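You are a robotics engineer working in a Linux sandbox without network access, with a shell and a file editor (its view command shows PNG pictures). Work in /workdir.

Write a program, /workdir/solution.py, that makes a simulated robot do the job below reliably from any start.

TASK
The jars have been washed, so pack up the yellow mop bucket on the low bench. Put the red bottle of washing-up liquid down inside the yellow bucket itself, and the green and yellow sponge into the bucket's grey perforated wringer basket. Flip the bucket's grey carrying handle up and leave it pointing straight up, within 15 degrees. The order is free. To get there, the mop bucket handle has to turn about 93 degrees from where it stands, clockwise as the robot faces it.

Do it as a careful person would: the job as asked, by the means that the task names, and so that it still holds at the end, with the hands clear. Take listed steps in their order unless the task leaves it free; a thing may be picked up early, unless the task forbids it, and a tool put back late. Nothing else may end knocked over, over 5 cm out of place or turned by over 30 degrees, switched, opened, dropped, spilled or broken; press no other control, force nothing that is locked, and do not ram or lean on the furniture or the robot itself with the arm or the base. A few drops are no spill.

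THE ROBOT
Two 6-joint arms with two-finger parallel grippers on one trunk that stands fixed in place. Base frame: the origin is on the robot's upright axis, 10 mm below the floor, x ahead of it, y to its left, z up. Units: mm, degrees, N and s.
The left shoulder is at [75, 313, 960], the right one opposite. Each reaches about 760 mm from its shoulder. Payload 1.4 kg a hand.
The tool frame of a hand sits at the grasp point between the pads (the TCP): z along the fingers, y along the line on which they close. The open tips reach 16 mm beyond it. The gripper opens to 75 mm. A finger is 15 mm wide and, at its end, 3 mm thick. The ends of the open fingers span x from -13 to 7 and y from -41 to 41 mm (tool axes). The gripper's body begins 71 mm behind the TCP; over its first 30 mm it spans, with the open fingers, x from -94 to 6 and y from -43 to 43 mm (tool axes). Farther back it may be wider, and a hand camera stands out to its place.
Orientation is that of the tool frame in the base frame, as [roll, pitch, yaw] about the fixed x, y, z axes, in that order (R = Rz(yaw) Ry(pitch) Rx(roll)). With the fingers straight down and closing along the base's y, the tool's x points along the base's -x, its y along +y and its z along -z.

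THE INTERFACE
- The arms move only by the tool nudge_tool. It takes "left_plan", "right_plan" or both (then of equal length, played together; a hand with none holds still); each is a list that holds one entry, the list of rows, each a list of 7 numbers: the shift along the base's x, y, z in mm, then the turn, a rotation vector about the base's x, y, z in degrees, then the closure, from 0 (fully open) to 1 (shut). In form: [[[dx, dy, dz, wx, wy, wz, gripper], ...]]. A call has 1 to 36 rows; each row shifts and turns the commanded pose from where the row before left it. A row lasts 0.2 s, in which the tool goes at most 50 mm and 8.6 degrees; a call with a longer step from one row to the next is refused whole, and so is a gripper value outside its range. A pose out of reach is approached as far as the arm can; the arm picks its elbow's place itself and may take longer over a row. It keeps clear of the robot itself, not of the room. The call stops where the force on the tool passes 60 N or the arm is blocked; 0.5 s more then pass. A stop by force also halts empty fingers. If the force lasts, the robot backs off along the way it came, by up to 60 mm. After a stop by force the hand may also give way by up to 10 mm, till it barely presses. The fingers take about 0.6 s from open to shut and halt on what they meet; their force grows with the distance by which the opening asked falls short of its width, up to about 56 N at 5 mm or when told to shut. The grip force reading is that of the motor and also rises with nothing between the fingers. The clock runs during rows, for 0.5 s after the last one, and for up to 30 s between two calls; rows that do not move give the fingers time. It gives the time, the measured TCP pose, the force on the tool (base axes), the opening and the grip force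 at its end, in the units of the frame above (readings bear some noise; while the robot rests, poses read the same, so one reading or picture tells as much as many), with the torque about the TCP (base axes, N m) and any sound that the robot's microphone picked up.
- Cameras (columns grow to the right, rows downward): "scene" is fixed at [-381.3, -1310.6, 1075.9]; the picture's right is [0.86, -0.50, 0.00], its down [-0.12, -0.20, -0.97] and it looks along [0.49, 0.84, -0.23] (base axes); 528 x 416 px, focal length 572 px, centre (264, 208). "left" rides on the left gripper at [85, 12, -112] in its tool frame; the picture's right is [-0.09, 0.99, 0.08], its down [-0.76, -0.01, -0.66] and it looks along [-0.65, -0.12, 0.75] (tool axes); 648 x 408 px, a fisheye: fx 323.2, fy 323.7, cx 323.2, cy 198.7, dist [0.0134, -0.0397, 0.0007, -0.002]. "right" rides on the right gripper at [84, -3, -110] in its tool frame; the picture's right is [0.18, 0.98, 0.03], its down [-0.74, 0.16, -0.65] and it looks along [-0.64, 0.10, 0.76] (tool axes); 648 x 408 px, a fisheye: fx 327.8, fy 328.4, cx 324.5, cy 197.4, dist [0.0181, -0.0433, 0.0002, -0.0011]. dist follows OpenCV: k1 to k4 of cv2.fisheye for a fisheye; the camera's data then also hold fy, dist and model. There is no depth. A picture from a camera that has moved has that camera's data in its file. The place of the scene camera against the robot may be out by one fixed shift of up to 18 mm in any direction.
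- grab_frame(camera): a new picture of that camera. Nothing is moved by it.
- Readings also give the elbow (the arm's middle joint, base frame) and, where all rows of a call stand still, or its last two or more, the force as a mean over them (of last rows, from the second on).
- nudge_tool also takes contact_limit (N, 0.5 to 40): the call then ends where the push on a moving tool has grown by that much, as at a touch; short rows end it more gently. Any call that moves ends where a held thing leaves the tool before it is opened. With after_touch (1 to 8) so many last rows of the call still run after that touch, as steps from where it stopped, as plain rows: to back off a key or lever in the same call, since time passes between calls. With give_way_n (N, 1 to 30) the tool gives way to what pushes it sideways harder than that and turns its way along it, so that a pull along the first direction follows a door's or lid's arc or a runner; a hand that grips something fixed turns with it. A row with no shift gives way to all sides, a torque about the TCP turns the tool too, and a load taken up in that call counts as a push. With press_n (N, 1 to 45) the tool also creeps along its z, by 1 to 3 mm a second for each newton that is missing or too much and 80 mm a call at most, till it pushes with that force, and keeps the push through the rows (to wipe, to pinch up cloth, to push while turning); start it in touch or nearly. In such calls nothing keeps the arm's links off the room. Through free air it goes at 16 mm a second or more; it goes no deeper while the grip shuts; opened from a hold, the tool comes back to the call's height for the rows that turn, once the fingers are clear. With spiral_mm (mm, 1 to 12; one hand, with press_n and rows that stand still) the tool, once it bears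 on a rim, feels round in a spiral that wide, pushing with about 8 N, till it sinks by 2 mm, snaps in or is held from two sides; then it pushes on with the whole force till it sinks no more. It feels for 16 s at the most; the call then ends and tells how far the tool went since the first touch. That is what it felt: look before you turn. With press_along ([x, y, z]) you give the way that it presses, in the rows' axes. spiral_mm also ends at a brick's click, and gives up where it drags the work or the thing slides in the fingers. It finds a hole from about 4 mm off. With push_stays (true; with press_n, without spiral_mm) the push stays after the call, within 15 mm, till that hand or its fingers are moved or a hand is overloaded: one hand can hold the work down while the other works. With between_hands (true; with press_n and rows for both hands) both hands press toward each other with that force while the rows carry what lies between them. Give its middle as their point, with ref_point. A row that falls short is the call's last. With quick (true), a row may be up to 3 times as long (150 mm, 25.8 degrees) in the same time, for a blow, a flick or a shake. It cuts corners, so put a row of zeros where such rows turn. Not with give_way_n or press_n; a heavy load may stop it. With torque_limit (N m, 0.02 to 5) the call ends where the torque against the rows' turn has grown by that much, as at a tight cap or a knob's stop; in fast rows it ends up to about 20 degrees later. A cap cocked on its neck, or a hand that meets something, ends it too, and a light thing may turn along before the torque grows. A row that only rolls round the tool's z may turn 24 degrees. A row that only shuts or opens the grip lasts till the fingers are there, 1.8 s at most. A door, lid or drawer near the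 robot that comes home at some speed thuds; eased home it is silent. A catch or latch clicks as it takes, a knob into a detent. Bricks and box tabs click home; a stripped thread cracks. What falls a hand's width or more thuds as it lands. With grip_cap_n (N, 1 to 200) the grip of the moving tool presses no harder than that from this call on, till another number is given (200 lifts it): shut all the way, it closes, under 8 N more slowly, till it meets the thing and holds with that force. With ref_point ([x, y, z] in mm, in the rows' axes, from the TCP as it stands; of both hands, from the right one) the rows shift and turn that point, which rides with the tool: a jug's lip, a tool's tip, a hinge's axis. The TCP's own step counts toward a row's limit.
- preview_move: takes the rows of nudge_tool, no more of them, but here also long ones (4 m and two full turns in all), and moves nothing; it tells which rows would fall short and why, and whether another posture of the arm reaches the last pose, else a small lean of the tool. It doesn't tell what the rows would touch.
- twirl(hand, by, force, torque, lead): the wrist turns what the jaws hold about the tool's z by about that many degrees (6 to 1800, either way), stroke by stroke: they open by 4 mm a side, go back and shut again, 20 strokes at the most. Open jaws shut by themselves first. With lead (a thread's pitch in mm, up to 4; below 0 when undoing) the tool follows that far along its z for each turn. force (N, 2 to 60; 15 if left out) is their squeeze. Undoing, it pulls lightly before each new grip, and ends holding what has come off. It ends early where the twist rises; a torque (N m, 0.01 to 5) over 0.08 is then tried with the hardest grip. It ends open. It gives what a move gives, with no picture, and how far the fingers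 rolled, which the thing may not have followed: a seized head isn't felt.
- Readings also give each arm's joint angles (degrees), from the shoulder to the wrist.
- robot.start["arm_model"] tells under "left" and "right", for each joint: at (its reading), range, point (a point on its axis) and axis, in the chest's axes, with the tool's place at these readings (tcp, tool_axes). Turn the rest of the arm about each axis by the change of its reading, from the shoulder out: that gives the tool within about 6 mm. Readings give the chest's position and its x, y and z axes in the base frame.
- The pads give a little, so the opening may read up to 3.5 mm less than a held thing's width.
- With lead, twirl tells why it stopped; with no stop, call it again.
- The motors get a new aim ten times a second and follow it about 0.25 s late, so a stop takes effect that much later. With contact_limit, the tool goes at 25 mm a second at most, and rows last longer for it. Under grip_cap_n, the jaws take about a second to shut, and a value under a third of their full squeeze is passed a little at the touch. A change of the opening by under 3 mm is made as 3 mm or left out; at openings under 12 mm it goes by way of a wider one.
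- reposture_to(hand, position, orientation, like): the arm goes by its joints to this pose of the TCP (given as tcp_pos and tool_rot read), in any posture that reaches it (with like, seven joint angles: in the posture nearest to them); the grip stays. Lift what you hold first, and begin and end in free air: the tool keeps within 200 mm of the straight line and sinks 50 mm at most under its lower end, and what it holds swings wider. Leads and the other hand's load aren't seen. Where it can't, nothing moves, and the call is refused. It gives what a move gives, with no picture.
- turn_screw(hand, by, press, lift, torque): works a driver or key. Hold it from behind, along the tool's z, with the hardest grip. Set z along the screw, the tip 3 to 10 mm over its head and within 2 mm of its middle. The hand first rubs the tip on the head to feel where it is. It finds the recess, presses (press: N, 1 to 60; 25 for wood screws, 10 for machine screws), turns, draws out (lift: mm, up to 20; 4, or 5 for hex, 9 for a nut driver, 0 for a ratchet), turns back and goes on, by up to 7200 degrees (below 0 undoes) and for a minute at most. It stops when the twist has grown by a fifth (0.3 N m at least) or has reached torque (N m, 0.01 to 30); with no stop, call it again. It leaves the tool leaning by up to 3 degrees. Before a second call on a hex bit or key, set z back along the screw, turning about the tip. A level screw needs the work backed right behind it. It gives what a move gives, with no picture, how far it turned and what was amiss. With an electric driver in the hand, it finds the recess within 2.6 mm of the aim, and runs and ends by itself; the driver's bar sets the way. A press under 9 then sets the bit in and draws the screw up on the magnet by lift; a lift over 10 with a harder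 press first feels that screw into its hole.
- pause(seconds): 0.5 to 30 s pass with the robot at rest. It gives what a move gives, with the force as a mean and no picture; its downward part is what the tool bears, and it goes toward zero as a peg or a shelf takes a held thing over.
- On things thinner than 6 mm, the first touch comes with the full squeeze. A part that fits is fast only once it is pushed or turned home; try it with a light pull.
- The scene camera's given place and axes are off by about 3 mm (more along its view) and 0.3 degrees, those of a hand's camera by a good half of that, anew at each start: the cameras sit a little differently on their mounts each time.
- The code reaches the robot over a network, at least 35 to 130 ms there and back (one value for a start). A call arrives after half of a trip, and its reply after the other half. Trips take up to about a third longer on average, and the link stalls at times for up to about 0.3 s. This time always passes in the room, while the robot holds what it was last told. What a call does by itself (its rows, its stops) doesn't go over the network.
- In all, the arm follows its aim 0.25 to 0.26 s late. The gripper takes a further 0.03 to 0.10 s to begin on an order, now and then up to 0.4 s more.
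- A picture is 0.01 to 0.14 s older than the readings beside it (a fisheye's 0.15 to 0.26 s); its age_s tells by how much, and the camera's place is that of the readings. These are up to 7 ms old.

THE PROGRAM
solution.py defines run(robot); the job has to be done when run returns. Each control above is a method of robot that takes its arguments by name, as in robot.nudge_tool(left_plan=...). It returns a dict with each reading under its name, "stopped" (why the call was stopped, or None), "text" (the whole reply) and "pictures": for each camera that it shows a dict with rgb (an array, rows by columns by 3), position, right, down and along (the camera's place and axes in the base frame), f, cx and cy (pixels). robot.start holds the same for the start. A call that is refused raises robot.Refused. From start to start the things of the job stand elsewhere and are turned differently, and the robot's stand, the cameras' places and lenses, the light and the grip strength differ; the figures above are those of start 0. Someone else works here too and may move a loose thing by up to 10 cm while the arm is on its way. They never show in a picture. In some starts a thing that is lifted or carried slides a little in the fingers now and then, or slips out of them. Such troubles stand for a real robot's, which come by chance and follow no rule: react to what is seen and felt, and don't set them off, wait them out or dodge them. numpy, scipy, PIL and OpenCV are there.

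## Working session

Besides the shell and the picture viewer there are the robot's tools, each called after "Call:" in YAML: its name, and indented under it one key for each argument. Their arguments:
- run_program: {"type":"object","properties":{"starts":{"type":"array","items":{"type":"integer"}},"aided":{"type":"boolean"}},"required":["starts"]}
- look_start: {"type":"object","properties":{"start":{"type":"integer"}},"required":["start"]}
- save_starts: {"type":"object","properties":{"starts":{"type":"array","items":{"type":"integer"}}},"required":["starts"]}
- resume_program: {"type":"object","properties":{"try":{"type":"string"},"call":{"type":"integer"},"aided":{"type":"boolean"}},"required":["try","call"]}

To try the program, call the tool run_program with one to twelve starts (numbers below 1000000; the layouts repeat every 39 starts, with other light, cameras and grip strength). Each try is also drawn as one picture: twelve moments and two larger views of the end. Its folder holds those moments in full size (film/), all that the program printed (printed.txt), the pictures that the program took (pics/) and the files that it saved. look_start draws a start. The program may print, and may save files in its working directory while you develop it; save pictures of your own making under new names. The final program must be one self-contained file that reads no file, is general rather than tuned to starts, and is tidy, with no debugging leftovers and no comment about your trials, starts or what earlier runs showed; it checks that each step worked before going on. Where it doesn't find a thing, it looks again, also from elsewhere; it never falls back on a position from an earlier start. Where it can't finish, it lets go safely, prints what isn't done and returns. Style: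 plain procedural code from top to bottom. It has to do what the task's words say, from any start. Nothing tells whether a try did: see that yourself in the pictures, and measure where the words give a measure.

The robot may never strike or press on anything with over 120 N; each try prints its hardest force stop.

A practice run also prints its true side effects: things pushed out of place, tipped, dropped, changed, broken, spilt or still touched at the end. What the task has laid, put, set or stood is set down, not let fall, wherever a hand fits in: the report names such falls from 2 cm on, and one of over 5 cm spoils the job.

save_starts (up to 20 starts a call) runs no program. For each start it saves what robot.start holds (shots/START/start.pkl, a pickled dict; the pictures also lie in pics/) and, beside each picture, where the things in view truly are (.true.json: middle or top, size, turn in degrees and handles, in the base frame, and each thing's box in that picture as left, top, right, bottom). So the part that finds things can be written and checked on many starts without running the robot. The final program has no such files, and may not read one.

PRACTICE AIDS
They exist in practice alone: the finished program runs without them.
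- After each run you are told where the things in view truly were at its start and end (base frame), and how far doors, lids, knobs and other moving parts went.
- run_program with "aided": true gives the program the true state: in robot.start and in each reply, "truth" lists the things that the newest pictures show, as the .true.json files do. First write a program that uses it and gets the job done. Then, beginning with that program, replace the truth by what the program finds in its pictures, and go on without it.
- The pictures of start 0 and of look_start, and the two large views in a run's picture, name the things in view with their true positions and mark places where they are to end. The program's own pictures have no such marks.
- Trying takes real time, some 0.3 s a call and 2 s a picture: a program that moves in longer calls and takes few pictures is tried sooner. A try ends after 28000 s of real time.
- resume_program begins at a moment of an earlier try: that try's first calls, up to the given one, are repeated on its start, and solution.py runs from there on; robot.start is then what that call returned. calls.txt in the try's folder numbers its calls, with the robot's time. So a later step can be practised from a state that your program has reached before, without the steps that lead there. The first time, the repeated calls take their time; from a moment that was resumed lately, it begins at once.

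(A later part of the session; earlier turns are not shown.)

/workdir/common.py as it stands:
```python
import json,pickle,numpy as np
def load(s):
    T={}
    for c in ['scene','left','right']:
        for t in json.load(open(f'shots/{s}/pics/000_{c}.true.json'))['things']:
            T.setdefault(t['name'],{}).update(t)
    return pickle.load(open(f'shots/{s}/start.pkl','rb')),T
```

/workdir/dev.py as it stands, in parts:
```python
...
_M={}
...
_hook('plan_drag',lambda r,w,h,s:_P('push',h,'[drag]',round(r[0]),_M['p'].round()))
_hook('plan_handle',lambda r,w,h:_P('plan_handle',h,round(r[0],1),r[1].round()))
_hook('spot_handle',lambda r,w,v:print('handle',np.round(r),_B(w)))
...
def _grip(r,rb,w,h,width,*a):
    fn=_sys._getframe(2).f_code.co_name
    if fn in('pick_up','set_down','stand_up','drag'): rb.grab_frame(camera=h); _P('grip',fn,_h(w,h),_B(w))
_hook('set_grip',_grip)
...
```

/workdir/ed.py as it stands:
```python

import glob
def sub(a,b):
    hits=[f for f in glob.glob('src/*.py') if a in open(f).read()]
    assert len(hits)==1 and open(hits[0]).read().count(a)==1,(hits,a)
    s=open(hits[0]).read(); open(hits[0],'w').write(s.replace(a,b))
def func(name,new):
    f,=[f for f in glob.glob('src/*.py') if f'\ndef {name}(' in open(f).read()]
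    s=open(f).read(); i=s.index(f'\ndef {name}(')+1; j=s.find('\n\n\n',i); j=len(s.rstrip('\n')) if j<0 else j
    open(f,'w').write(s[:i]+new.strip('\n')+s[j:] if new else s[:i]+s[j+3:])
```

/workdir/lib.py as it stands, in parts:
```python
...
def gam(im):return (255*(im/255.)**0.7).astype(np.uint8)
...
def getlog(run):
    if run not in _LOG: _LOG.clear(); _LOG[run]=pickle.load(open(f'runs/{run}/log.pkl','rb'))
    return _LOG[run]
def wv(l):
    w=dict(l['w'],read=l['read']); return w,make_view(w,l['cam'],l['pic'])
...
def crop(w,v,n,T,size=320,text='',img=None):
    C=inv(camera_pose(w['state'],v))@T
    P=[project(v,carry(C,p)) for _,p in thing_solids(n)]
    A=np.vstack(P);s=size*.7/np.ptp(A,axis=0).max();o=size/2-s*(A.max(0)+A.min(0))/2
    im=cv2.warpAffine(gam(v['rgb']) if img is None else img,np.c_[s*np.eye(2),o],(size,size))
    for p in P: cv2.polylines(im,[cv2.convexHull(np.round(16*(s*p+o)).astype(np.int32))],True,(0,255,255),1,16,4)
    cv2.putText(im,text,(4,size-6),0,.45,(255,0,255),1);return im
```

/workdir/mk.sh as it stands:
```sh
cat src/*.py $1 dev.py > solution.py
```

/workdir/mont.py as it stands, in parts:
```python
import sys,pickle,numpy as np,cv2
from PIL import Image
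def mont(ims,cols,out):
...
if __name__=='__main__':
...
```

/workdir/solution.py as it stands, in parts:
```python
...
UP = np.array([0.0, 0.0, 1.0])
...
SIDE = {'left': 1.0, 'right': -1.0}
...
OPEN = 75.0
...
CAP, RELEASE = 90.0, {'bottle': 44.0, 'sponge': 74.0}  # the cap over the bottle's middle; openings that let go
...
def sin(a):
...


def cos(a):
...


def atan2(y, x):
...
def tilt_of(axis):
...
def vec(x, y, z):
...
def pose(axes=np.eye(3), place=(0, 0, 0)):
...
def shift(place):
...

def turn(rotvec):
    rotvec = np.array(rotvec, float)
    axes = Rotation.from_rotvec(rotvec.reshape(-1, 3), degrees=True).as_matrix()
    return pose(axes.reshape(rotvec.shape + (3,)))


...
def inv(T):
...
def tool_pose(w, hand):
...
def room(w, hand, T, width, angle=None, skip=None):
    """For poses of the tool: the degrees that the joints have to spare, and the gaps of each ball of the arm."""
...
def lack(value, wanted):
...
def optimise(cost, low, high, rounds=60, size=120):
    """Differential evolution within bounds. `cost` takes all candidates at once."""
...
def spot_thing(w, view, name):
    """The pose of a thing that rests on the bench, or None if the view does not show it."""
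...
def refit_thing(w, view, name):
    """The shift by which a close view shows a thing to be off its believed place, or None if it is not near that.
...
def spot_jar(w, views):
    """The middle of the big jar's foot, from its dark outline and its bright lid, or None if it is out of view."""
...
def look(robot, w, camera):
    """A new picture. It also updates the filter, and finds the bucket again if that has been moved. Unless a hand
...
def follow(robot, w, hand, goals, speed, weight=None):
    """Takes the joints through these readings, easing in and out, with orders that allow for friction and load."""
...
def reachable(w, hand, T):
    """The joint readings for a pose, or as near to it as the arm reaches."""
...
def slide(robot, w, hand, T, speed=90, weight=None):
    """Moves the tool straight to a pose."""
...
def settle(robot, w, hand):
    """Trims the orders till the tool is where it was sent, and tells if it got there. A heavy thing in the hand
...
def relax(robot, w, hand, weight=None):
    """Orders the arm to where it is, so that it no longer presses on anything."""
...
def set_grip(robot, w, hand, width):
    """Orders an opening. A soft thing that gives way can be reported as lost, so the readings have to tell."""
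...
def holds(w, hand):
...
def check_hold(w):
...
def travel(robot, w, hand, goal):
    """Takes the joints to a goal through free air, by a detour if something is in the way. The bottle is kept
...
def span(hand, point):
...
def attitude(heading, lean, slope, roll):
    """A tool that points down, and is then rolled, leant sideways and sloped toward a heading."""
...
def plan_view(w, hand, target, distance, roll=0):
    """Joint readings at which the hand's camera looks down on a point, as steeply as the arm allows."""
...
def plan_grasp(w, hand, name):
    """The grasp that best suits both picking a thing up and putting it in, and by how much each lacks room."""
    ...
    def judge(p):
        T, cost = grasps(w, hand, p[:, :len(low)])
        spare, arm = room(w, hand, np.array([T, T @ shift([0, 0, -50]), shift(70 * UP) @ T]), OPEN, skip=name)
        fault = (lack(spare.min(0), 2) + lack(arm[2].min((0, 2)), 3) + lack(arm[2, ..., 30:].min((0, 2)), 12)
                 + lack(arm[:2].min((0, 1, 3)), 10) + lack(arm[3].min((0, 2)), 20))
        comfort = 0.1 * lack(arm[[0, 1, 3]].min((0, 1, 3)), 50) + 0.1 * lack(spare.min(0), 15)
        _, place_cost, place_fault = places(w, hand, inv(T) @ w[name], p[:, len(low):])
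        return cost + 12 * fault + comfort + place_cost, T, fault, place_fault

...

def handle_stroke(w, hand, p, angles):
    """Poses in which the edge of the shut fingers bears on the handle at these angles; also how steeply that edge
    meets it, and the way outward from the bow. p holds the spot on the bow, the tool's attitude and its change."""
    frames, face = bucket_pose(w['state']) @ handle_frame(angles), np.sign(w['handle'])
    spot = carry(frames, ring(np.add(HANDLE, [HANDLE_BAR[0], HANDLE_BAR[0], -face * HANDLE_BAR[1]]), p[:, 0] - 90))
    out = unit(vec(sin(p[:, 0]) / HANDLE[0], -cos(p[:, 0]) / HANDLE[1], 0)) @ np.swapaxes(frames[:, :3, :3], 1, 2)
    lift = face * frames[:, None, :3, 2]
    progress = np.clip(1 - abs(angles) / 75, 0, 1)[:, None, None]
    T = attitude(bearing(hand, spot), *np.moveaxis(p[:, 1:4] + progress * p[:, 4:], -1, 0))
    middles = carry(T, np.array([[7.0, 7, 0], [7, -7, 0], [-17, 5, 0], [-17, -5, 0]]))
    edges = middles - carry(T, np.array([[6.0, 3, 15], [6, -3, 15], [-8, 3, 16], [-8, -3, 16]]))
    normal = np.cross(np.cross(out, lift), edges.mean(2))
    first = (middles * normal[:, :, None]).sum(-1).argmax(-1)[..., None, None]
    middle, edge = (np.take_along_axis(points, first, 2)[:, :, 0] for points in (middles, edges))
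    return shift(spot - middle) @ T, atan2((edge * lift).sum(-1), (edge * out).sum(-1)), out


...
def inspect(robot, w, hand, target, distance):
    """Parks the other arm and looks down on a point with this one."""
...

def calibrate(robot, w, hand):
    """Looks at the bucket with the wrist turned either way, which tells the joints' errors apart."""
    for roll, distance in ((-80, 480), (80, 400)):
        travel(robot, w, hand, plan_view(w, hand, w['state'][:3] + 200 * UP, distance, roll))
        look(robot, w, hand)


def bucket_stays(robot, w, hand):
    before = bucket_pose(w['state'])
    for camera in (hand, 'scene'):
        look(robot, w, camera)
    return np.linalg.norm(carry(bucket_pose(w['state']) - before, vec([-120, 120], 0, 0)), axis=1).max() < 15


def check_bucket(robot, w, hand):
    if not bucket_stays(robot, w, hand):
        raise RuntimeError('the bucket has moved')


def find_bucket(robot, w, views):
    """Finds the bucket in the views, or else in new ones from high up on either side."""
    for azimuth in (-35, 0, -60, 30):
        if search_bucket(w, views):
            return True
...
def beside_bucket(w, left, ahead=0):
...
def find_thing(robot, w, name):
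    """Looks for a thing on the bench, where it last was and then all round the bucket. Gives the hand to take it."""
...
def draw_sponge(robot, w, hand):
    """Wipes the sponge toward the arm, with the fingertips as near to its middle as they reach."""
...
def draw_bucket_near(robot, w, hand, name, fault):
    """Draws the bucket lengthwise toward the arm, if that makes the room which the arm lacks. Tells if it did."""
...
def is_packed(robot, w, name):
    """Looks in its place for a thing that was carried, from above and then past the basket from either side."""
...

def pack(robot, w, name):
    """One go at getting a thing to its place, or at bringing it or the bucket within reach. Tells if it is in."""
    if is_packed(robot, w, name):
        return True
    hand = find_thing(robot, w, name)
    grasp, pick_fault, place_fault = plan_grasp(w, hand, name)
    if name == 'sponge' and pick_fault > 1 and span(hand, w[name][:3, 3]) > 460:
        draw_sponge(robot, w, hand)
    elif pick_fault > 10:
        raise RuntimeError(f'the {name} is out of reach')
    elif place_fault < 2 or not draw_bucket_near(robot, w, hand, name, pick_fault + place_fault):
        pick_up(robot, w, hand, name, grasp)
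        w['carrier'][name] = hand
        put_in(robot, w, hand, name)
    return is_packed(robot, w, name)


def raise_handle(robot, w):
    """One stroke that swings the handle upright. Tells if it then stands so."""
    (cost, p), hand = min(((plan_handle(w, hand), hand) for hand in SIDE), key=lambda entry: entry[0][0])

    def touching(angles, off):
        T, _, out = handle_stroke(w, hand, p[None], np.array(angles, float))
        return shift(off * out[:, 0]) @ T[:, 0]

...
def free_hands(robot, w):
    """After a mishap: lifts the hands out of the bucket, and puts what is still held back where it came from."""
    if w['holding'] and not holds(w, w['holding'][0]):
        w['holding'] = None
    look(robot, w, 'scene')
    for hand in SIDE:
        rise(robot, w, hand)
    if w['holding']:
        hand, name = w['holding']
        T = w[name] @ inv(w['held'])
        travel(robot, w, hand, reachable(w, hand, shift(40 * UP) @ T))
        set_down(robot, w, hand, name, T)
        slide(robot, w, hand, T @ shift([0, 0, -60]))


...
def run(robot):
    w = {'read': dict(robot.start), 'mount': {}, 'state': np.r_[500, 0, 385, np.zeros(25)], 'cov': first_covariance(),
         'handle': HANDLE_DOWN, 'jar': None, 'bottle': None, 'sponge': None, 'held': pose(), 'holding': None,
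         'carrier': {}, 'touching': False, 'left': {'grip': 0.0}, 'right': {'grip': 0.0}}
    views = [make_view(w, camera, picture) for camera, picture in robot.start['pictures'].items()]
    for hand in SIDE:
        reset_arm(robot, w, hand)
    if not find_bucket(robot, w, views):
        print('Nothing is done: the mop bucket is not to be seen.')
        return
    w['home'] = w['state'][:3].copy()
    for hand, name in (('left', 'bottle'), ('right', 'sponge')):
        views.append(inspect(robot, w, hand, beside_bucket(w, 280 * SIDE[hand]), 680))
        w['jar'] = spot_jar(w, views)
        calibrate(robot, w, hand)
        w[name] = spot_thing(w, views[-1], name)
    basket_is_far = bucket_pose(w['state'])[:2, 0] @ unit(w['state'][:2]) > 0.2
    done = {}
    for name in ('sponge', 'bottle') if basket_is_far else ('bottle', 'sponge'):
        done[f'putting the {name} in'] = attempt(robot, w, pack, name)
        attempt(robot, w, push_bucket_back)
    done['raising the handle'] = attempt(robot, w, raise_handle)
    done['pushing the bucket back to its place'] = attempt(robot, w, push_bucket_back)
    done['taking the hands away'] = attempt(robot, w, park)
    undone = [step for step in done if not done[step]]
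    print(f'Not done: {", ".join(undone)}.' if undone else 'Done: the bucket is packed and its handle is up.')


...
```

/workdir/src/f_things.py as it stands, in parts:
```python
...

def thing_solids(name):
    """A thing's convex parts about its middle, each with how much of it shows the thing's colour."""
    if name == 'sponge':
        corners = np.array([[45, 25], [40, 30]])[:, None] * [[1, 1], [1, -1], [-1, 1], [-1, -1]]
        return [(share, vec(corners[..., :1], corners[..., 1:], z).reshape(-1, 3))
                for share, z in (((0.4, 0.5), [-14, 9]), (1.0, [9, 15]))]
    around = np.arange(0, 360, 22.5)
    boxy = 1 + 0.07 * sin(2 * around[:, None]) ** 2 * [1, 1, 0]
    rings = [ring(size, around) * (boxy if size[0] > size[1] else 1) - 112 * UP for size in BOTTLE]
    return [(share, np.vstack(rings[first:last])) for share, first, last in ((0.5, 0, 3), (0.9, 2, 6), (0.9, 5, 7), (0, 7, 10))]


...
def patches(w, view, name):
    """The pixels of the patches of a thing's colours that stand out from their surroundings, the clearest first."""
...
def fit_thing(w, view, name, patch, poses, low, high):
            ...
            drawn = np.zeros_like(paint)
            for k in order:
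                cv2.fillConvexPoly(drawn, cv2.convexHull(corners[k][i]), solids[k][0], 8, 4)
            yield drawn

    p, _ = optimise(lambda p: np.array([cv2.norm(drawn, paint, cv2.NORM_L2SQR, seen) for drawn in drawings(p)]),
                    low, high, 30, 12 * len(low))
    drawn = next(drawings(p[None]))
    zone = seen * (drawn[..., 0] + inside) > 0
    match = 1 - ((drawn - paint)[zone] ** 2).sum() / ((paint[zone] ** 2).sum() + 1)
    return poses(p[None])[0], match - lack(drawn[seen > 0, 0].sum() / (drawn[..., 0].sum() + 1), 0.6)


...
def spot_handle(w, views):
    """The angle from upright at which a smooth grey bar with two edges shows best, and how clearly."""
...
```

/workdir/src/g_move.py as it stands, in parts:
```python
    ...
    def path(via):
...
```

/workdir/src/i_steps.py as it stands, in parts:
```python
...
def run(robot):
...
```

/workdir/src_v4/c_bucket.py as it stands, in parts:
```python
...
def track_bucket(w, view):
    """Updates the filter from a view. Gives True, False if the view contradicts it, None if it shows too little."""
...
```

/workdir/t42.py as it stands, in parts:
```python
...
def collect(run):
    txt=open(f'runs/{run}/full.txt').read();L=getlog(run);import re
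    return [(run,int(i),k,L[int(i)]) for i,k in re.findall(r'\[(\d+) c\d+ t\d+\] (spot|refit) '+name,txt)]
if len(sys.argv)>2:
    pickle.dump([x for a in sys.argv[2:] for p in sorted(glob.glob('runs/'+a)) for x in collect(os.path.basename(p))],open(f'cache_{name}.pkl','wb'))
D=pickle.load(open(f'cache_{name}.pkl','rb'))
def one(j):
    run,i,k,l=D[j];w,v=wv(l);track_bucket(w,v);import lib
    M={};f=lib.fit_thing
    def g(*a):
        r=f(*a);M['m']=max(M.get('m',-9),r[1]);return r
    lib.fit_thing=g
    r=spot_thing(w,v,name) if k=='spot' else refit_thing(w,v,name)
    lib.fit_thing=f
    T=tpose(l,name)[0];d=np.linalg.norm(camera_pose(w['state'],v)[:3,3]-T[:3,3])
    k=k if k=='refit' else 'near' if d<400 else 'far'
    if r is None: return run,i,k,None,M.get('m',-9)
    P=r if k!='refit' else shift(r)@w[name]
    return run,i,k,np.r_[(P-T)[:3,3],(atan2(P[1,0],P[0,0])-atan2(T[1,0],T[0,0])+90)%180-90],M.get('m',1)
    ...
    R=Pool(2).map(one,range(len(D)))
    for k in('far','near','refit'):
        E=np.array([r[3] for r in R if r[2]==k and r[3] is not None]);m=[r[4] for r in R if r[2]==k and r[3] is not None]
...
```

```bash
cd /workdir && export OMP_NUM_THREADS=1 OPENBLAS_NUM_THREADS=1; cat > t43.py <<'E'
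from lib import *
from multiprocessing import Pool
def one(run):
    L=getlog(run);w=wv(L[9])[0];V=[wv(L[i])[1] for i in range(3,9)]
    a,s=spot_handle(w,V)
    import lib
    return f"{run[9:]}:{a:.0f}/{s:.0f}"
if __name__=='__main__':
    print(*Pool(2).map(one,sorted(os.path.basename(p) for a in sys.argv[1:] for p in glob.glob('runs/'+a))))
E
python t43.py '02[1-4]*'; grep -h "^handle" runs/02[1-4]*/full.txt | sed 's/ B.*//; s/handle//; s/  */ /g' | tr -d '\n.'
```

```text
1:82/5 12:86/-2 7:83/12 9:82/4 13:90/19 14:84/5 15:85/4 16:84/6 17:92/2 18:93/15 19:85/-3 20:83/9 21:84/8 23:83/2 24:84/11 25:93/5 19:81/1 23:85/6 26:88/22 27:93/18 28:93/22 30:90/8 31:86/11 32:83/11 33:93/10 35:80/9 37:-81/4 38:93/7 0:91/9 22:83/14 30:85/11 31:85/15 34:82/4 38:93/7 6:83/15
 [1 8] [ 1 18] [ 1 20] [1 6] [ 0 15] [ 3 12] [0 7] [0 9] [ 1 18] [ 6 20] [ 1 18] [ 1 19] [ 2 12] [ 1 20] [1 7] [ 1 18] [ 0 17] [ 0 19] [ 0 10] [ 2 15] [12 13] [ 0 17] [ 1 22] [ 1 19] [ 2 16] [ 0 19] [ 6 18] [ 1 14] [1 9] [ 0 15] [ 1 19] [ 1 20] [ 0 20] [ 6 17] [-2 8] [ 1 12]
```

```bash
cd /workdir && export OMP_NUM_THREADS=1 OPENBLAS_NUM_THREADS=1; sed -i 's/^from multiprocessing import Pool/from multiprocessing import Pool\ni=SRC.index("def spot_handle");exec(SRC[i:SRC.index("\\n\\n\\n",i)].replace("-93, 93.1","-65, 65.1"))/' t43.py; python t43.py '02[1-4]*'; python - <<'E'
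import json,glob
print({t['now'] for f in glob.glob('shots/*/pics/*.true.json') for t in (lambda d:d if isinstance(d,list) else d.get('things',d))(json.load(open(f))) if isinstance(t,dict) and 'now' in t})
E
```

```text
1:65/-12 12:65/-12 7:65/-20 9:-62/-20 13:65/-18 14:62/-11 15:65/-16 16:64/-14 17:46/-16 18:-65/-9 19:-63/-22 20:-52/-16 21:-49/-23 23:65/-21 24:64/-17 25:65/-13 19:-58/-22 23:65/-21 26:-54/-16 27:-63/1 28:-65/-5 30:-65/-15 31:-59/-20 32:-62/-21 33:-65/-6 35:64/-6 37:-63/-9 38:-65/-15 0:46/-16 22:-59/-18 30:-64/-12 31:-62/-17 34:54/-6 38:65/-16 6:65/-13
{93.0}
```

```bash
cd /workdir && python - <<'E'
from ed import *
sub("def handle_stroke(w, hand, p, angles):",'''def plan_stand_up(w, hand):
    """The cost and the poses of an arc on which the lying bottle's cap is taken to over its foot."""
    axis, progress = w['bottle'][:3, 2], np.linspace(0, 1, 7)[:, None]
    foot = shift(w['bottle'][:3, 3] - 112 * axis - 25 * UP) @ turn(atan2(axis[1], axis[0]) * UP)
    caps = foot @ turn(vec(0, 90 - 90 * progress, 0)) @ shift([-23, 0, 110 + CAP])

    def judge(p):
        way = caps @ attitude(p[:, 0] + progress * p[:, 1], 0, p[:, 2] + progress * p[:, 3], 0)
        spare, arm = room(w, hand, np.r_[way, way[[0, -1]] @ BACK], OPEN, skip='bottle')
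        fault = lack(spare.min(0), 2) + lack(arm[2].min((0, 2)), 2) + lack(arm[[0, 1, 3]].min((0, 1, 3)), 12)
        return 10 * fault + ((p[:, 1:] / [30, 60, 40]) ** 2).sum(1), way

    p, cost = optimise(lambda p: judge(p)[0], [-60, -60, -95, -95], [240, 60, 95, 95])
    return cost, judge(p[None])[1][:, 0]


def handle_stroke(w, hand, p, angles):''')
sub("T @ shift([0, 0, -50]), shift(70","T @ BACK, shift(70")
sub("def turn(rotvec):","""BACK = shift([0, 0, -50])  # from a grasp to where the fingers are clear


def turn(rotvec):""")
func('pick_up','''
def take_hold(robot, w, hand, name, grasp):
    """Takes a last look from close by and grips the thing. Gives the shift by which the grasp was put right."""
    planned = grasp[:3, 3]
    travel(robot, w, hand, reachable(w, hand, grasp @ BACK))
    for _ in range(2):
        moved = refit_thing(w, look(robot, w, hand), name)
        if moved is None:
            raise RuntimeError(f'the {name} is no longer where it was')
        grasp, w[name] = shift(moved) @ np.array([grasp, w[name]])
        slide(robot, w, hand, grasp @ BACK, 60)
        settle(robot, w, hand)
    slide(robot, w, hand, grasp, 60)
    if settle(robot, w, hand):
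        set_grip(robot, w, hand, 0 if name == 'bottle' else 22 + 29 * abs(w[name][2, 2]))
    if not holds(w, hand):
        set_grip(robot, w, hand, OPEN)
        slide(robot, w, hand, grasp @ BACK)
        raise RuntimeError(f'the fingers did not get round the {name}')
    return shift(grasp[:3, 3] - planned)


def pick_up(robot, w, hand, name, grasp):
    """Grips the thing, lifts it a little and weighs it."""
    grasp = take_hold(robot, w, hand, name, grasp) @ grasp
    w['held'], w['holding'] = inv(tool_pose(w, hand)) @ w[name], (hand, name)
    slide(robot, w, hand, shift(40 * UP) @ grasp, 70, 8.0 * (name == 'bottle'))
    settle(robot, w, hand)
    check_hold(w)


def stand_up(robot, w, hand):
    """Stands the fallen bottle up again by its cap, which swivels between the fingers."""
    cost, way = plan_stand_up(w, hand)
    if cost > 60:
        raise RuntimeError('the bottle lies out of reach')
    way = take_hold(robot, w, hand, 'bottle', way[0]) @ way
    try:
        follow(robot, w, hand, reachable(w, hand, way[1:]), 50)
    finally:
        set_grip(robot, w, hand, RELEASE['bottle'])
        set_grip(robot, w, hand, OPEN)
    w['bottle'] = shift(way[-1, :3, 3] - CAP * UP)
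    slide(robot, w, hand, way[-1] @ BACK)
''')
sub("slide(robot, w, hand, T @ shift([0, 0, -60]))","slide(robot, w, hand, T @ BACK)")
func('pack','''
def pack(robot, w, name):
    """One go at getting a thing to its place, or at bringing it or the bucket within reach. Tells if it is in."""
    if is_packed(robot, w, name):
        return True
    hand = find_thing(robot, w, name)
    if name == 'bottle' and tilt_of(w[name][:3, 2]) > 45:
        stand_up(robot, w, hand)
        return False
    grasp, pick_fault, place_fault = plan_grasp(w, hand, name)
    if name == 'sponge' and pick_fault > 1 and span(hand, w[name][:3, 3]) > 460:
        draw_sponge(robot, w, hand)
        return False
    if pick_fault > 10:
        raise RuntimeError(f'the {name} is out of reach')
    if place_fault > 2 and draw_bucket_near(robot, w, hand, name, pick_fault + place_fault):
        return False
    if place_fault > 8:
        raise RuntimeError(f'the place for the {name} is out of reach')
    pick_up(robot, w, hand, name, grasp)
    w['carrier'][name] = hand
    put_in(robot, w, hand, name)
    return is_packed(robot, w, name)
''')
func('calibrate','''
def calibrate(robot, w, hand):
    """Views of the bucket with the wrist turned either way, which tell the joints' errors apart."""
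    views = []
    for roll, distance in ((-80, 480), (80, 400)):
        travel(robot, w, hand, plan_view(w, hand, w['state'][:3] + 200 * UP, distance, roll))
        views.append(look(robot, w, hand))
    return views


def survey(robot, w, views):
    """Looks over the bench with each hand, for the jar, the loose things and how the handle stands."""
    close_views = []
    for hand, name in (('left', 'bottle'), ('right', 'sponge')):
        views.append(inspect(robot, w, hand, beside_bucket(w, 280 * SIDE[hand]), 680))
        w['jar'] = spot_jar(w, views)
        close_views += calibrate(robot, w, hand)
        w[name] = spot_thing(w, views[-1], name)
    angle, clarity = spot_handle(w, close_views)
    if abs(angle) < 70 and clarity > 5:
        w['handle'] = angle
    return True
''')
sub("""    for hand, name in (('left', 'bottle'), ('right', 'sponge')):
        views.append(inspect(robot, w, hand, beside_bucket(w, 280 * SIDE[hand]), 680))
        w['jar'] = spot_jar(w, views)
        calibrate(robot, w, hand)
        w[name] = spot_thing(w, views[-1], name)
""","""    attempt(robot, w, survey, views)
""")
E
sed -i "s/if fn in('pick_up','set_down'/if fn in('take_hold','set_down'/; s/^_hook('plan_handle'/_hook('plan_stand_up',lambda r,w,h:_P('standup',h,round(r[0]),_M['p'].round(),round(span(h,r[1][0,:3,3]))))\n_hook('plan_handle'/" dev.py
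cat > dev_drop.py <<'E'

_put_in=put_in
def put_in(robot,w,hand,name):
    if name==DROP and not _M.get('dropped'):
        _M['dropped']=1;a=(w['state'][0]*977)%360
        slide(robot,w,hand,shift(DH*UP)@tool_pose(w,hand))
        T=tool_pose(w,hand);T=pose((turn(vec(28*cos(a),28*sin(a),0))@T)[:3,:3],T[:3,3])
        slide(robot,w,hand,T);set_grip(robot,w,hand,OPEN);relax(robot,w,hand,0.0);robot.pause(seconds=2)
        raise RuntimeError('test drop')
    _put_in(robot,w,hand,name)
_attempt=attempt
def attempt(robot,w,step,*a):
    if step is raise_handle or (a and isinstance(a[0],str) and a[0]!=DROP): return True
    return _attempt(robot,w,step,*a)
E
sh mk.sh; (echo; echo "DROP,DH='bottle',10"; cat dev_drop.py) >> solution.py; python -c "import solution"
```

```text
(no output)
```

Call:
run_program:
  starts: [13,16,18,24,35,37]
  aided: true

```text
start 13: the program ran to its end; ended at 417 s after 155 calls; force stops 0; side effects: none; picture: runs/025_start13/film.png
truly, at the start (base frame, mm): washing-up liquid middle [429.0, 295.0, 497.0], turned 115.0 degrees; mop bucket top [434.0, 70.0, 389.0], turned 4.0 degrees; sponge middle [458.0, -137.0, 401.0]; mop bucket top [588.0, 80.0, 542.0], turned 4.0 degrees; mop bucket handle middle [530.0, -16.0, 626.0], turned to 93.0 degrees (shut 93.0, open -93.0); mop bucket middle [524.0, 76.0, 530.0], turned 4.0 degrees
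truly, at the end (base frame, mm): washing-up liquid middle [596.0, 302.0, 410.0], turned -24.0 degrees; sponge middle [458.0, -137.0, 401.0]; mop bucket handle middle [529.0, -18.0, 626.0], turned to 93.0 degrees (shut 93.0, open -93.0); jar lid middle [648.0, -467.0, 802.0], turned -98.0 degrees
truly, parts that move: mop bucket handle turns from 93 (shut) to -93 (open) degrees: 93 at the start, 93 to 93 on the way, 93 at the end
Mishap: test drop
Mishap: the bottle is not to be seen on the bench
Mishap: the bottle is not to be seen on the bench
Mishap: the bottle is not to be seen on the bench
Mishap: the bottle is not to be seen on the bench
Not done: putting the bottle in.

start 16: the program ran to its end; ended at 434 s after 157 calls; force stops 0; side effects: none; picture: runs/025_start16/film.png
truly, at the start (base frame, mm): washing-up liquid middle [494.0, 365.0, 486.0], turned -77.0 degrees; mop bucket top [586.0, 99.0, 377.0], turned -169.0 degrees; sponge middle [441.0, -146.0, 390.0]; mop bucket top [434.0, 70.0, 530.0], turned -169.0 degrees; mop bucket handle middle [480.0, 173.0, 614.0], turned to 93.0 degrees (shut 93.0, open -93.0)
truly, at the end (base frame, mm): washing-up liquid middle [604.0, 399.0, 398.0], turned 91.0 degrees; mop bucket top [586.0, 99.0, 377.0], turned -169.0 degrees; sponge middle [441.0, -146.0, 390.0]; mop bucket top [434.0, 70.0, 530.0], turned -169.0 degrees; mop bucket handle middle [480.0, 173.0, 614.0], turned to 93.0 degrees (shut 93.0, open -93.0); jar lid middle [503.0, -590.0, 790.0], turned -86.0 degrees
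truly, parts that move: mop bucket handle turns from 93 (shut) to -93 (open) degrees: 93 at the start, 93 to 93 on the way, 93 at the end
Mishap: test drop
Mishap: the bottle is not to be seen on the bench
Mishap: the bottle is not to be seen on the bench
Mishap: the bottle is not to be seen on the bench
Mishap: the bottle is not to be seen on the bench
Not done: putting the bottle in.

start 18: the program ran to its end; ended at 453 s after 181 calls; force stops 0; side effects: washing up liquid on the floor; picture: runs/025_start18/film.png
truly, at the start (base frame, mm): washing-up liquid middle [450.0, 424.0, 503.0], turned 2.0 degrees; sponge middle [421.0, -188.0, 407.0]; mop bucket top [475.0, 16.0, 548.0], turned -87.0 degrees; mop bucket handle middle [379.0, 76.0, 632.0], turned to 93.0 degrees (shut 93.0, open -93.0)
truly, at the end (base frame, mm): washing-up liquid middle [338.0, 739.0, 33.0], turned -131.0 degrees; sponge middle [421.0, -188.0, 407.0]; mop bucket handle middle [388.0, 47.0, 632.0], turned to 93.0 degrees (shut 93.0, open -93.0); jar lid middle [604.0, -450.0, 808.0], turned -51.0 degrees
truly, parts that move: mop bucket handle turns from 93 (shut) to -93 (open) degrees: 93 at the start, 93 to 93 on the way, 93 at the end
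Mishap: test drop
Mishap: the bottle is not to be seen on the bench
! 97 heard: thud
Mishap: the bottle is not to be seen on the bench
Mishap: the bottle is not to be seen on the bench
Mishap: the bottle is not to be seen on the bench
Not done: putting the bottle in.

start 24: the program ran to its end; ended at 220 s after 107 calls; force stops 0; side effects: none; picture: runs/025_start24/film.png
truly, at the start (base frame, mm): washing-up liquid middle [442.0, 182.0, 487.0], turned 29.0 degrees; mop bucket top [409.0, -84.0, 378.0], turned -4.0 degrees; sponge middle [355.0, -306.0, 391.0]; mop bucket top [564.0, -94.0, 531.0], turned -4.0 degrees; mop bucket handle middle [493.0, -183.0, 616.0], turned to 93.0 degrees (shut 93.0, open -93.0)
truly, at the end (base frame, mm): washing-up liquid middle [394.0, -72.0, 491.0], turned -101.0 degrees; sponge middle [355.0, -306.0, 391.0]; mop bucket top [564.0, -94.0, 531.0], turned -4.0 degrees; mop bucket handle middle [493.0, -183.0, 616.0], turned to 93.0 degrees (shut 93.0, open -93.0); jar lid middle [511.0, -600.0, 791.0], turned -115.0 degrees
truly, parts that move: mop bucket handle turns from 93 (shut) to -93 (open) degrees: 93 at the start, 93 to 93 on the way, 93 at the end
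Mishap: test drop
Done: the bucket is packed and its handle is up.

start 35: the program ran to its end; ended at 530 s after 170 calls; force stops 0; side effects: none; picture: runs/025_start35/film.png
truly, at the start (base frame, mm): washing-up liquid middle [478.0, 335.0, 499.0], turned -55.0 degrees; mop bucket top [554.0, -18.0, 391.0], turned 89.0 degrees; sponge middle [447.0, -293.0, 403.0]; mop bucket top [556.0, 137.0, 544.0], turned 89.0 degrees; mop bucket handle middle [648.0, 71.0, 628.0], turned to 93.0 degrees (shut 93.0, open -93.0)
truly, at the end (base frame, mm): washing-up liquid middle [450.0, 297.0, 412.0], turned -27.0 degrees; sponge middle [447.0, -293.0, 403.0]; mop bucket top [556.0, 137.0, 544.0], turned 89.0 degrees; mop bucket handle middle [648.0, 71.0, 628.0], turned to 93.0 degrees (shut 93.0, open -93.0); jar lid middle [587.0, -606.0, 804.0], turned -131.0 degrees
truly, parts that move: mop bucket handle turns from 93 (shut) to -93 (open) degrees: 93 at the start, 93 to 93 on the way, 93 at the end
Mishap: test drop
Mishap: the bottle is not to be seen on the bench
Mishap: the bottle is not to be seen on the bench
Mishap: the bottle is not to be seen on the bench
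Mishap: the bottle is not to be seen on the bench
Not done: putting the bottle in.

start 37: the program ran to its end; ended at 400 s after 152 calls; force stops 0; side effects: washing up liquid on the floor; picture: runs/025_start37/film.png
truly, at the start (base frame, mm): washing-up liquid middle [437.0, 335.0, 486.0], turned -76.0 degrees; sponge middle [463.0, -241.0, 389.0]; mop bucket top [620.0, 10.0, 530.0], turned -80.0 degrees; mop bucket handle middle [518.0, 59.0, 614.0], turned to 93.0 degrees (shut 93.0, open -93.0)
truly, at the end (base frame, mm): washing-up liquid middle [-38.0, 337.0, 15.0], turned 130.0 degrees; sponge middle [463.0, -241.0, 389.0]; mop bucket handle middle [518.0, 59.0, 614.0], turned to 93.0 degrees (shut 93.0, open -93.0); jar lid middle [471.0, -554.0, 790.0], turned -111.0 degrees
truly, parts that move: mop bucket handle turns from 93 (shut) to -93 (open) degrees: 93 at the start, 93 to 93 on the way, 93 at the end
! 37 heard: thud
Mishap: test drop
Mishap: the bottle is not to be seen on the bench
Mishap: the bottle is not to be seen on the bench
Mishap: the bottle is not to be seen on the bench
Mishap: the bottle is not to be seen on the bench
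Not done: putting the bottle in.
```

```bash
cd /workdir && export OMP_NUM_THREADS=1 OPENBLAS_NUM_THREADS=1; for s in 13 16 35 18; do grep -A4 "test drop" runs/025_start$s/full.txt | grep spot | cut -c1-50; done; python - <<'E'
from lib import *
import re
ims=[]
for s in (13,16,35,18):
    run=f'025_start{s}';t=open(f'runs/{run}/full.txt').read().split('test drop')[1]
    for i in re.findall(r'\[(\d+) c\d+ t\d+\] spot',t)[:2]:
        ims.append(cv2.resize(gam(getlog(run)[int(i)]['pic']['rgb']),(486,306)))
cv2.imwrite('v/a.png',np.vstack([np.hstack(ims[0::2]),np.hstack(ims[1::2])])[...,::-1])
E
```

```text
[20 c53 t140] spot bottle left None 0.68 B [ 7.7  
[21 c55 t145] spot bottle left None 0.68 B [ 8.2  
[22 c56 t145] spot bottle scene None 0.68 B [ 7.2 
[19 c54 t143] spot bottle left None -0.03 B [ 4.9 
[20 c56 t150] spot bottle left None -0.76 B [ 5.  
[21 c57 t150] spot bottle scene None -1.22 B [ 4.4
[19 c51 t148] spot bottle left None 0.72 B [ 3.   
[20 c53 t154] spot bottle left None 0.68 B [ 4.   
[21 c54 t154] spot bottle scene None 0.36 B [ 3.9 
[21 c47 t118] spot bottle left [ -8.3 -44.6   0.3]
[22 c49 t121] spot bottle left None 0.74 B [ 5.4 -
```

View /workdir/v/a.png

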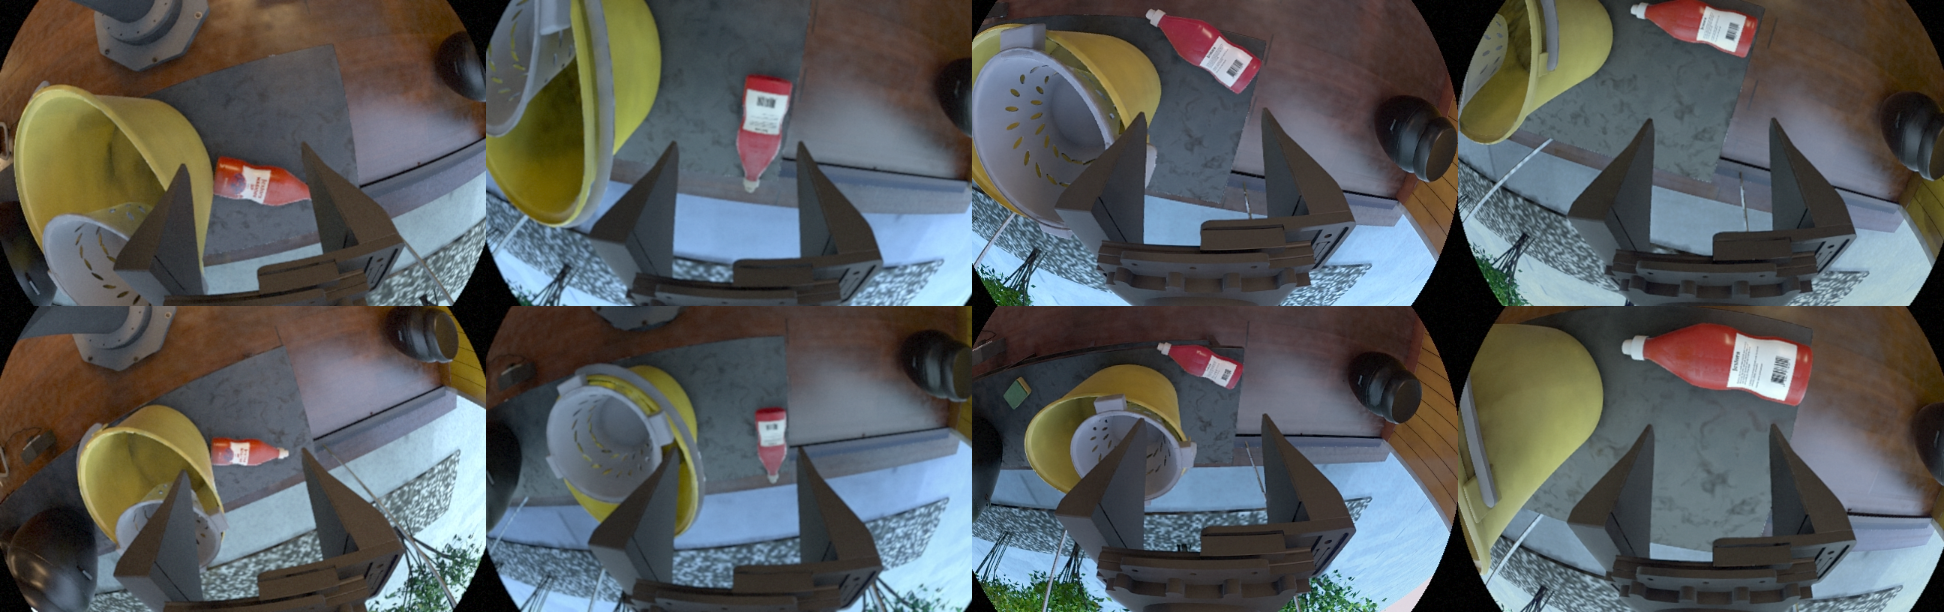

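```bash
cd /workdir && export OMP_NUM_THREADS=1 OPENBLAS_NUM_THREADS=1; sed -i "s/+name,txt)\]/+name,txt) if not run.startswith('025') or 15<int(i)<24]/; s/    k=k if k=='refit' else 'near' if d<400 else 'far'/    k=k if k=='refit' else 'lying' if name=='bottle' and tpose(l,name)[1]>45 else 'near' if d<400 else 'far'/; s/for k in('far','near','refit'):/for k in sorted({r[2] for r in R if r[3] is not None}):/" t42.py; python t42.py bottle '022*' '024*' '025_start1*' '025_start35'; for sh in 0.3 0.4; do cp src/f_things.py /tmp/ft.py; python - <<E
from ed import *
sub("((0.5, 0, 3), (0.9, 2, 6),","((0.7, 0, 2), ($sh, 1, 3), (0.9, 2, 6),")
E
python t42.py bottle; cp /tmp/ft.py src/f_things.py; done
```

```text
far 4 sd [3.3  1.29 2.64 1.51] max [6.59 1.91 3.9  4.63] match [0.83 0.84 0.85] none [('022_14', 5, -9.0), ('022_15', 5, -9.0), ('022_16', 5, -9.0), ('022_17', 5, -9.0), ('022_18', 5, -9.0), ('022_19', 5, -9.0), ('022_20', 5, -9.0), ('022_21', 5, -9.0), ('022_25', 5, -9.0), ('024_0', 5, -9.0), ('024_30', 5, -9.0), ('024_31', 5, -9.0), ('024_34', 5, 0.61), ('024_38', 5, -9.0), ('024_6', 5, -9.0)]
lying 3 sd [16.26 19.91 41.43 28.49] max [39.24 44.56 88.94 69.91] match [0.76 0.76 0.77] none [('025_13', 20, 0.68), ('025_13', 21, 0.68), ('025_13', 22, -9.0), ('025_13', 23, 0.7), ('025_16', 19, 0.33), ('025_16', 20, 0.15), ('025_16', 21, 0.05), ('025_16', 22, -0.01), ('025_16', 23, 0.06), ('025_18', 22, 0.74), ('025_18', 23, 0.68), ('025_35', 19, 0.72), ('025_35', 20, 0.68), ('025_35', 21, 0.36)]
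near 26 sd [4.13 2.83 2.8  3.2 ] max [ 9.87  6.8   9.51 11.  ] match [0.84 0.86 0.92] none []
refit 40 sd [5.62 4.87 3.19 3.23] max [15.54 18.44  8.92 11.  ] match [0.81 0.85 0.95] none []
far 4 sd [3.46 1.78 2.64 1.11] max [7.02 2.5  3.9  4.42] match [0.86 0.86 0.89] none [('022_14', 5, -9.0), ('022_15', 5, -9.0), ('022_16', 5, -9.0), ('022_17', 5, -9.0), ('022_18', 5, -9.0), ('022_19', 5, -9.0), ('022_20', 5, -9.0), ('022_21', 5, -9.0), ('022_25', 5, -9.0), ('024_0', 5, -9.0), ('024_30', 5, -9.0), ('024_31', 5, -9.0), ('024_34', 5, 0.56), ('024_38', 5, -9.0), ('024_6', 5, -9.0)]
lying 6 sd [3.68 3.03 0.69 1.18] max [5.43 5.95 2.3  2.27] match [0.78 0.79 0.83] none [('025_13', 20, 0.72), ('025_13', 21, 0.72), ('025_13', 22, -9.0), ('025_13', 23, 0.7), ('025_16', 19, 0.36), ('025_16', 20, 0.23), ('025_16', 21, 0.08), ('025_16', 22, 0.04), ('025_16', 23, 0.08), ('025_35', 20, 0.77), ('025_35', 21, 0.47)]
near 26 sd [4.2  2.81 2.8  2.19] max [9.87 6.48 9.51 5.57] match [0.85 0.86 0.92] none []
refit 40 sd [5.78 4.94 3.37 3.23] max [15.77 18.43  8.79 11.  ] match [0.83 0.87 0.96] none []
far 4 sd [3.26 1.65 2.64 1.78] max [6.59 2.43 3.9  6.4 ] match [0.85 0.85 0.87] none [('022_14', 5, -9.0), ('022_15', 5, -9.0), ('022_16', 5, -9.0), ('022_17', 5, -9.0), ('022_18', 5, -9.0), ('022_19', 5, -9.0), ('022_20', 5, -9.0), ('022_21', 5, -9.0), ('022_25', 5, -9.0), ('024_0', 5, -9.0), ('024_30', 5, -9.0), ('024_31', 5, -9.0), ('024_34', 5, 0.59), ('024_38', 5, -9.0), ('024_6', 5, -9.0)]
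lying 5 sd [16.17 15.64 35.05 27.29] max [38.85 40.36 88.94 67.96] match [0.77 0.77 0.81] none [('025_13', 20, 0.72), ('025_13', 21, 0.71), ('025_13', 22, -9.0), ('025_13', 23, 0.71), ('025_16', 19, 0.35), ('025_16', 20, 0.19), ('025_16', 21, 0.06), ('025_16', 22, -0.01), ('025_16', 23, 0.05), ('025_18', 23, 0.74), ('025_35', 20, 0.73), ('025_35', 21, 0.41)]
near 26 sd [4.17 2.83 2.8  2.97] max [ 9.68  6.41  9.51 11.  ] match [0.86 0.86 0.92] none []
refit 40 sd [5.68 4.77 3.32 3.23] max [15.71 18.44  8.92 11.  ] match [0.82 0.86 0.96] none []
```

```bash
cd /workdir && export OMP_NUM_THREADS=1 OPENBLAS_NUM_THREADS=1; sed -i "s/^D=pickle.load(open(f'cache_{name}.pkl','rb'))/D=[d for d in pickle.load(open(f'cache_{name}.pkl','rb')) if d[1] not in(5,8)]/" t42.py; python - <<E
from ed import *
sub("((0.5, 0, 3), (0.9, 2, 6),","((0.8, 0, 2), (0.2, 1, 3), (0.9, 2, 6),")
E
python t42.py bottle; python - <<'E'
from lib import *
import lib
ims=[]
for run,i in(('025_start13',20),('025_start13',21),('025_start35',20),('025_start16',19)):
    l=getlog(run)[i];w,v=wv(l);track_bucket(w,v);R=[];f=lib.fit_thing
    def g(*a):
        r=f(*a);R.append(r);return r
    lib.fit_thing=g;spot_thing(w,v,'bottle');lib.fit_thing=f
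    T,m=max(R,key=lambda r:r[1])
    ims+=[crop(w,v,'bottle',T,300,f'{m:.2f}',img=np.dstack([np.clip(v['bottle']*400,0,255)]*3).astype(np.uint8))]
cv2.imwrite('v/a.png',np.hstack(ims)[...,::-1])
E
```

```text
lying 7 sd [3.38 3.07 0.67 1.04] max [5.   5.85 2.3  2.29] match [0.78 0.78 0.84] none [('025_13', 20, 0.72), ('025_13', 21, 0.71), ('025_13', 22, -9.0), ('025_13', 23, 0.69), ('025_16', 19, 0.37), ('025_16', 20, 0.25), ('025_16', 21, 0.08), ('025_16', 22, 0.13), ('025_16', 23, 0.08), ('025_35', 21, 0.5)]
near 26 sd [4.2  2.75 2.8  2.35] max [9.86 6.82 9.51 4.34] match [0.86 0.86 0.91] none []
refit 40 sd [5.69 4.89 3.33 3.23] max [15.79 18.43  8.79 11.  ] match [0.84 0.88 0.96] none []
```

View /workdir/v/a.png

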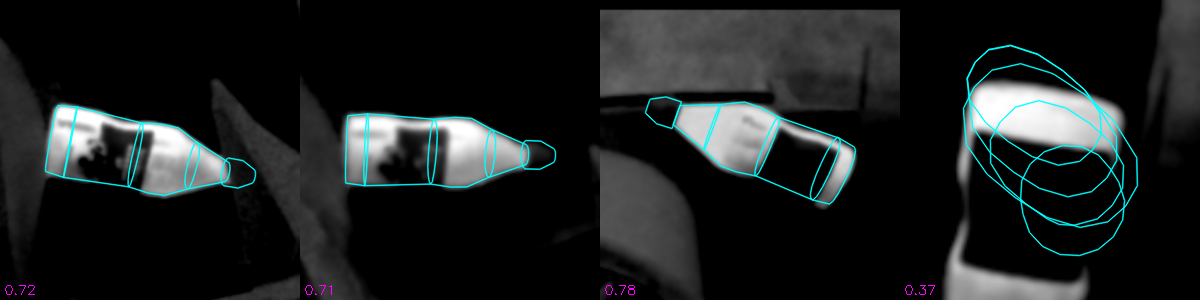

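```bash
cd /workdir && export OMP_NUM_THREADS=1 OPENBLAS_NUM_THREADS=1; python - <<E
from ed import *
sub("(0.2, 1, 3)","(LABEL, 1, 3)")
sub("    zone = seen * (drawn[..., 0] + inside) > 0\n","    zone = (seen * (drawn[..., 0] + inside) > 0) & (drawn[..., 0] != LABEL)\n")
sub("def thing_solids(name):","LABEL = 0.25  # the share of red in the bottle's label, on average\n\n\ndef thing_solids(name):")
E
python t42.py bottle; python - <<'E'
from lib import *
import lib
for run,i in(('025_start16',19),('025_start16',20),('025_start35',21)):
    l=getlog(run)[i];w,v=wv(l);track_bucket(w,v);R=[];f=lib.fit_thing
    def g(*a):
        r=f(*a);print(' ',len(a[3]),a[3].mean(0),r[0][:3,3],round(r[1],2));return r
    print([(len(p),p.mean(0).round().tolist()) for p in patches(w,v,'bottle')])
    lib.fit_thing=g;spot_thing(w,v,'bottle');lib.fit_thing=f
    if i==19: print(v['bottle'][170:240:10,365],v['rgb'][210,365])
E
```

```text
lying 10 sd [2.84 8.72 1.68 1.14] max [ 5.41 18.64  2.3   1.91] match [0.78 0.79 0.87] none [('025_13', 22, -9.0), ('025_16', 19, 0.41), ('025_16', 20, 0.28), ('025_16', 21, 0.06), ('025_16', 22, 0.21), ('025_16', 23, 0.07), ('025_35', 21, 0.54)]
near 26 sd [4.21 2.77 2.8  2.2 ] max [9.92 6.86 9.51 4.2 ] match [0.86 0.86 0.94] none []
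refit 40 sd [5.7  4.84 3.28 3.23] max [16.62 18.43  8.79 11.  ] match [0.84 0.88 0.97] none []
[(1062, [375.0, 112.0]), (1322, [374.0, 113.0]), (1157, [358.0, 188.0])]
  1062 [374.88 111.96] [502.79 395.75 486.15] 0.38
  1062 [374.88 111.96] [515.14 381.9  399.15] -0.36
  1322 [374.15 112.7 ] [502.5  395.94 486.15] 0.37
  1322 [374.15 112.7 ] [516.32 381.1  399.15] -0.36
  1157 [357.89 188.3 ] [579.98 391.56 486.15] 0.32
  1157 [357.89 188.3 ] [607.33 402.93 399.15] 0.41
[-0.15  0.41  0.32  0.28  0.23  0.22  0.04] [121  70  86]
[(359, [375.0, 143.0]), (574, [377.0, 144.0]), (84, [376.0, 191.0])]
  359 [374.67 143.09] [469.4  385.24 486.06] 0.27
  359 [374.67 143.09] [496.93 399.19 399.06] 0.07
  574 [377.12 143.72] [469.76 385.   486.06] 0.28
  574 [377.12 143.72] [496.03 399.09 399.06] 0.08
  84 [375.6  190.92] [667.27 333.85 399.06] -1.11
[(146, [227.0, 245.0]), (255, [229.0, 245.0]), (942, [42.0, 66.0]), (6716, [158.0, 105.0]), (176, [5.0, 102.0])]
  146 [227.37 244.8 ] [423.46 -21.6  500.87] -0.6
  146 [227.37 244.8 ] [443.56 261.68 413.87] 0.39
  255 [228.58 244.93] [426.08 -23.33 500.87] -0.12
  255 [228.58 244.93] [403.35 297.98 413.87] 0.54
```

```bash
cd /workdir && sed -i "s/a=(w\['state'\]\[0\]\*977)%360/a=240+(w['state'][0]*977)%110/; s/28\*cos(a),28\*sin(a)/33*cos(a),33*sin(a)/" dev_drop.py; sh mk.sh; (echo; echo "DROP,DH='bottle',0"; cat dev_drop.py) >> solution.py; python -c "import solution"
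```

```text
(no output)
```

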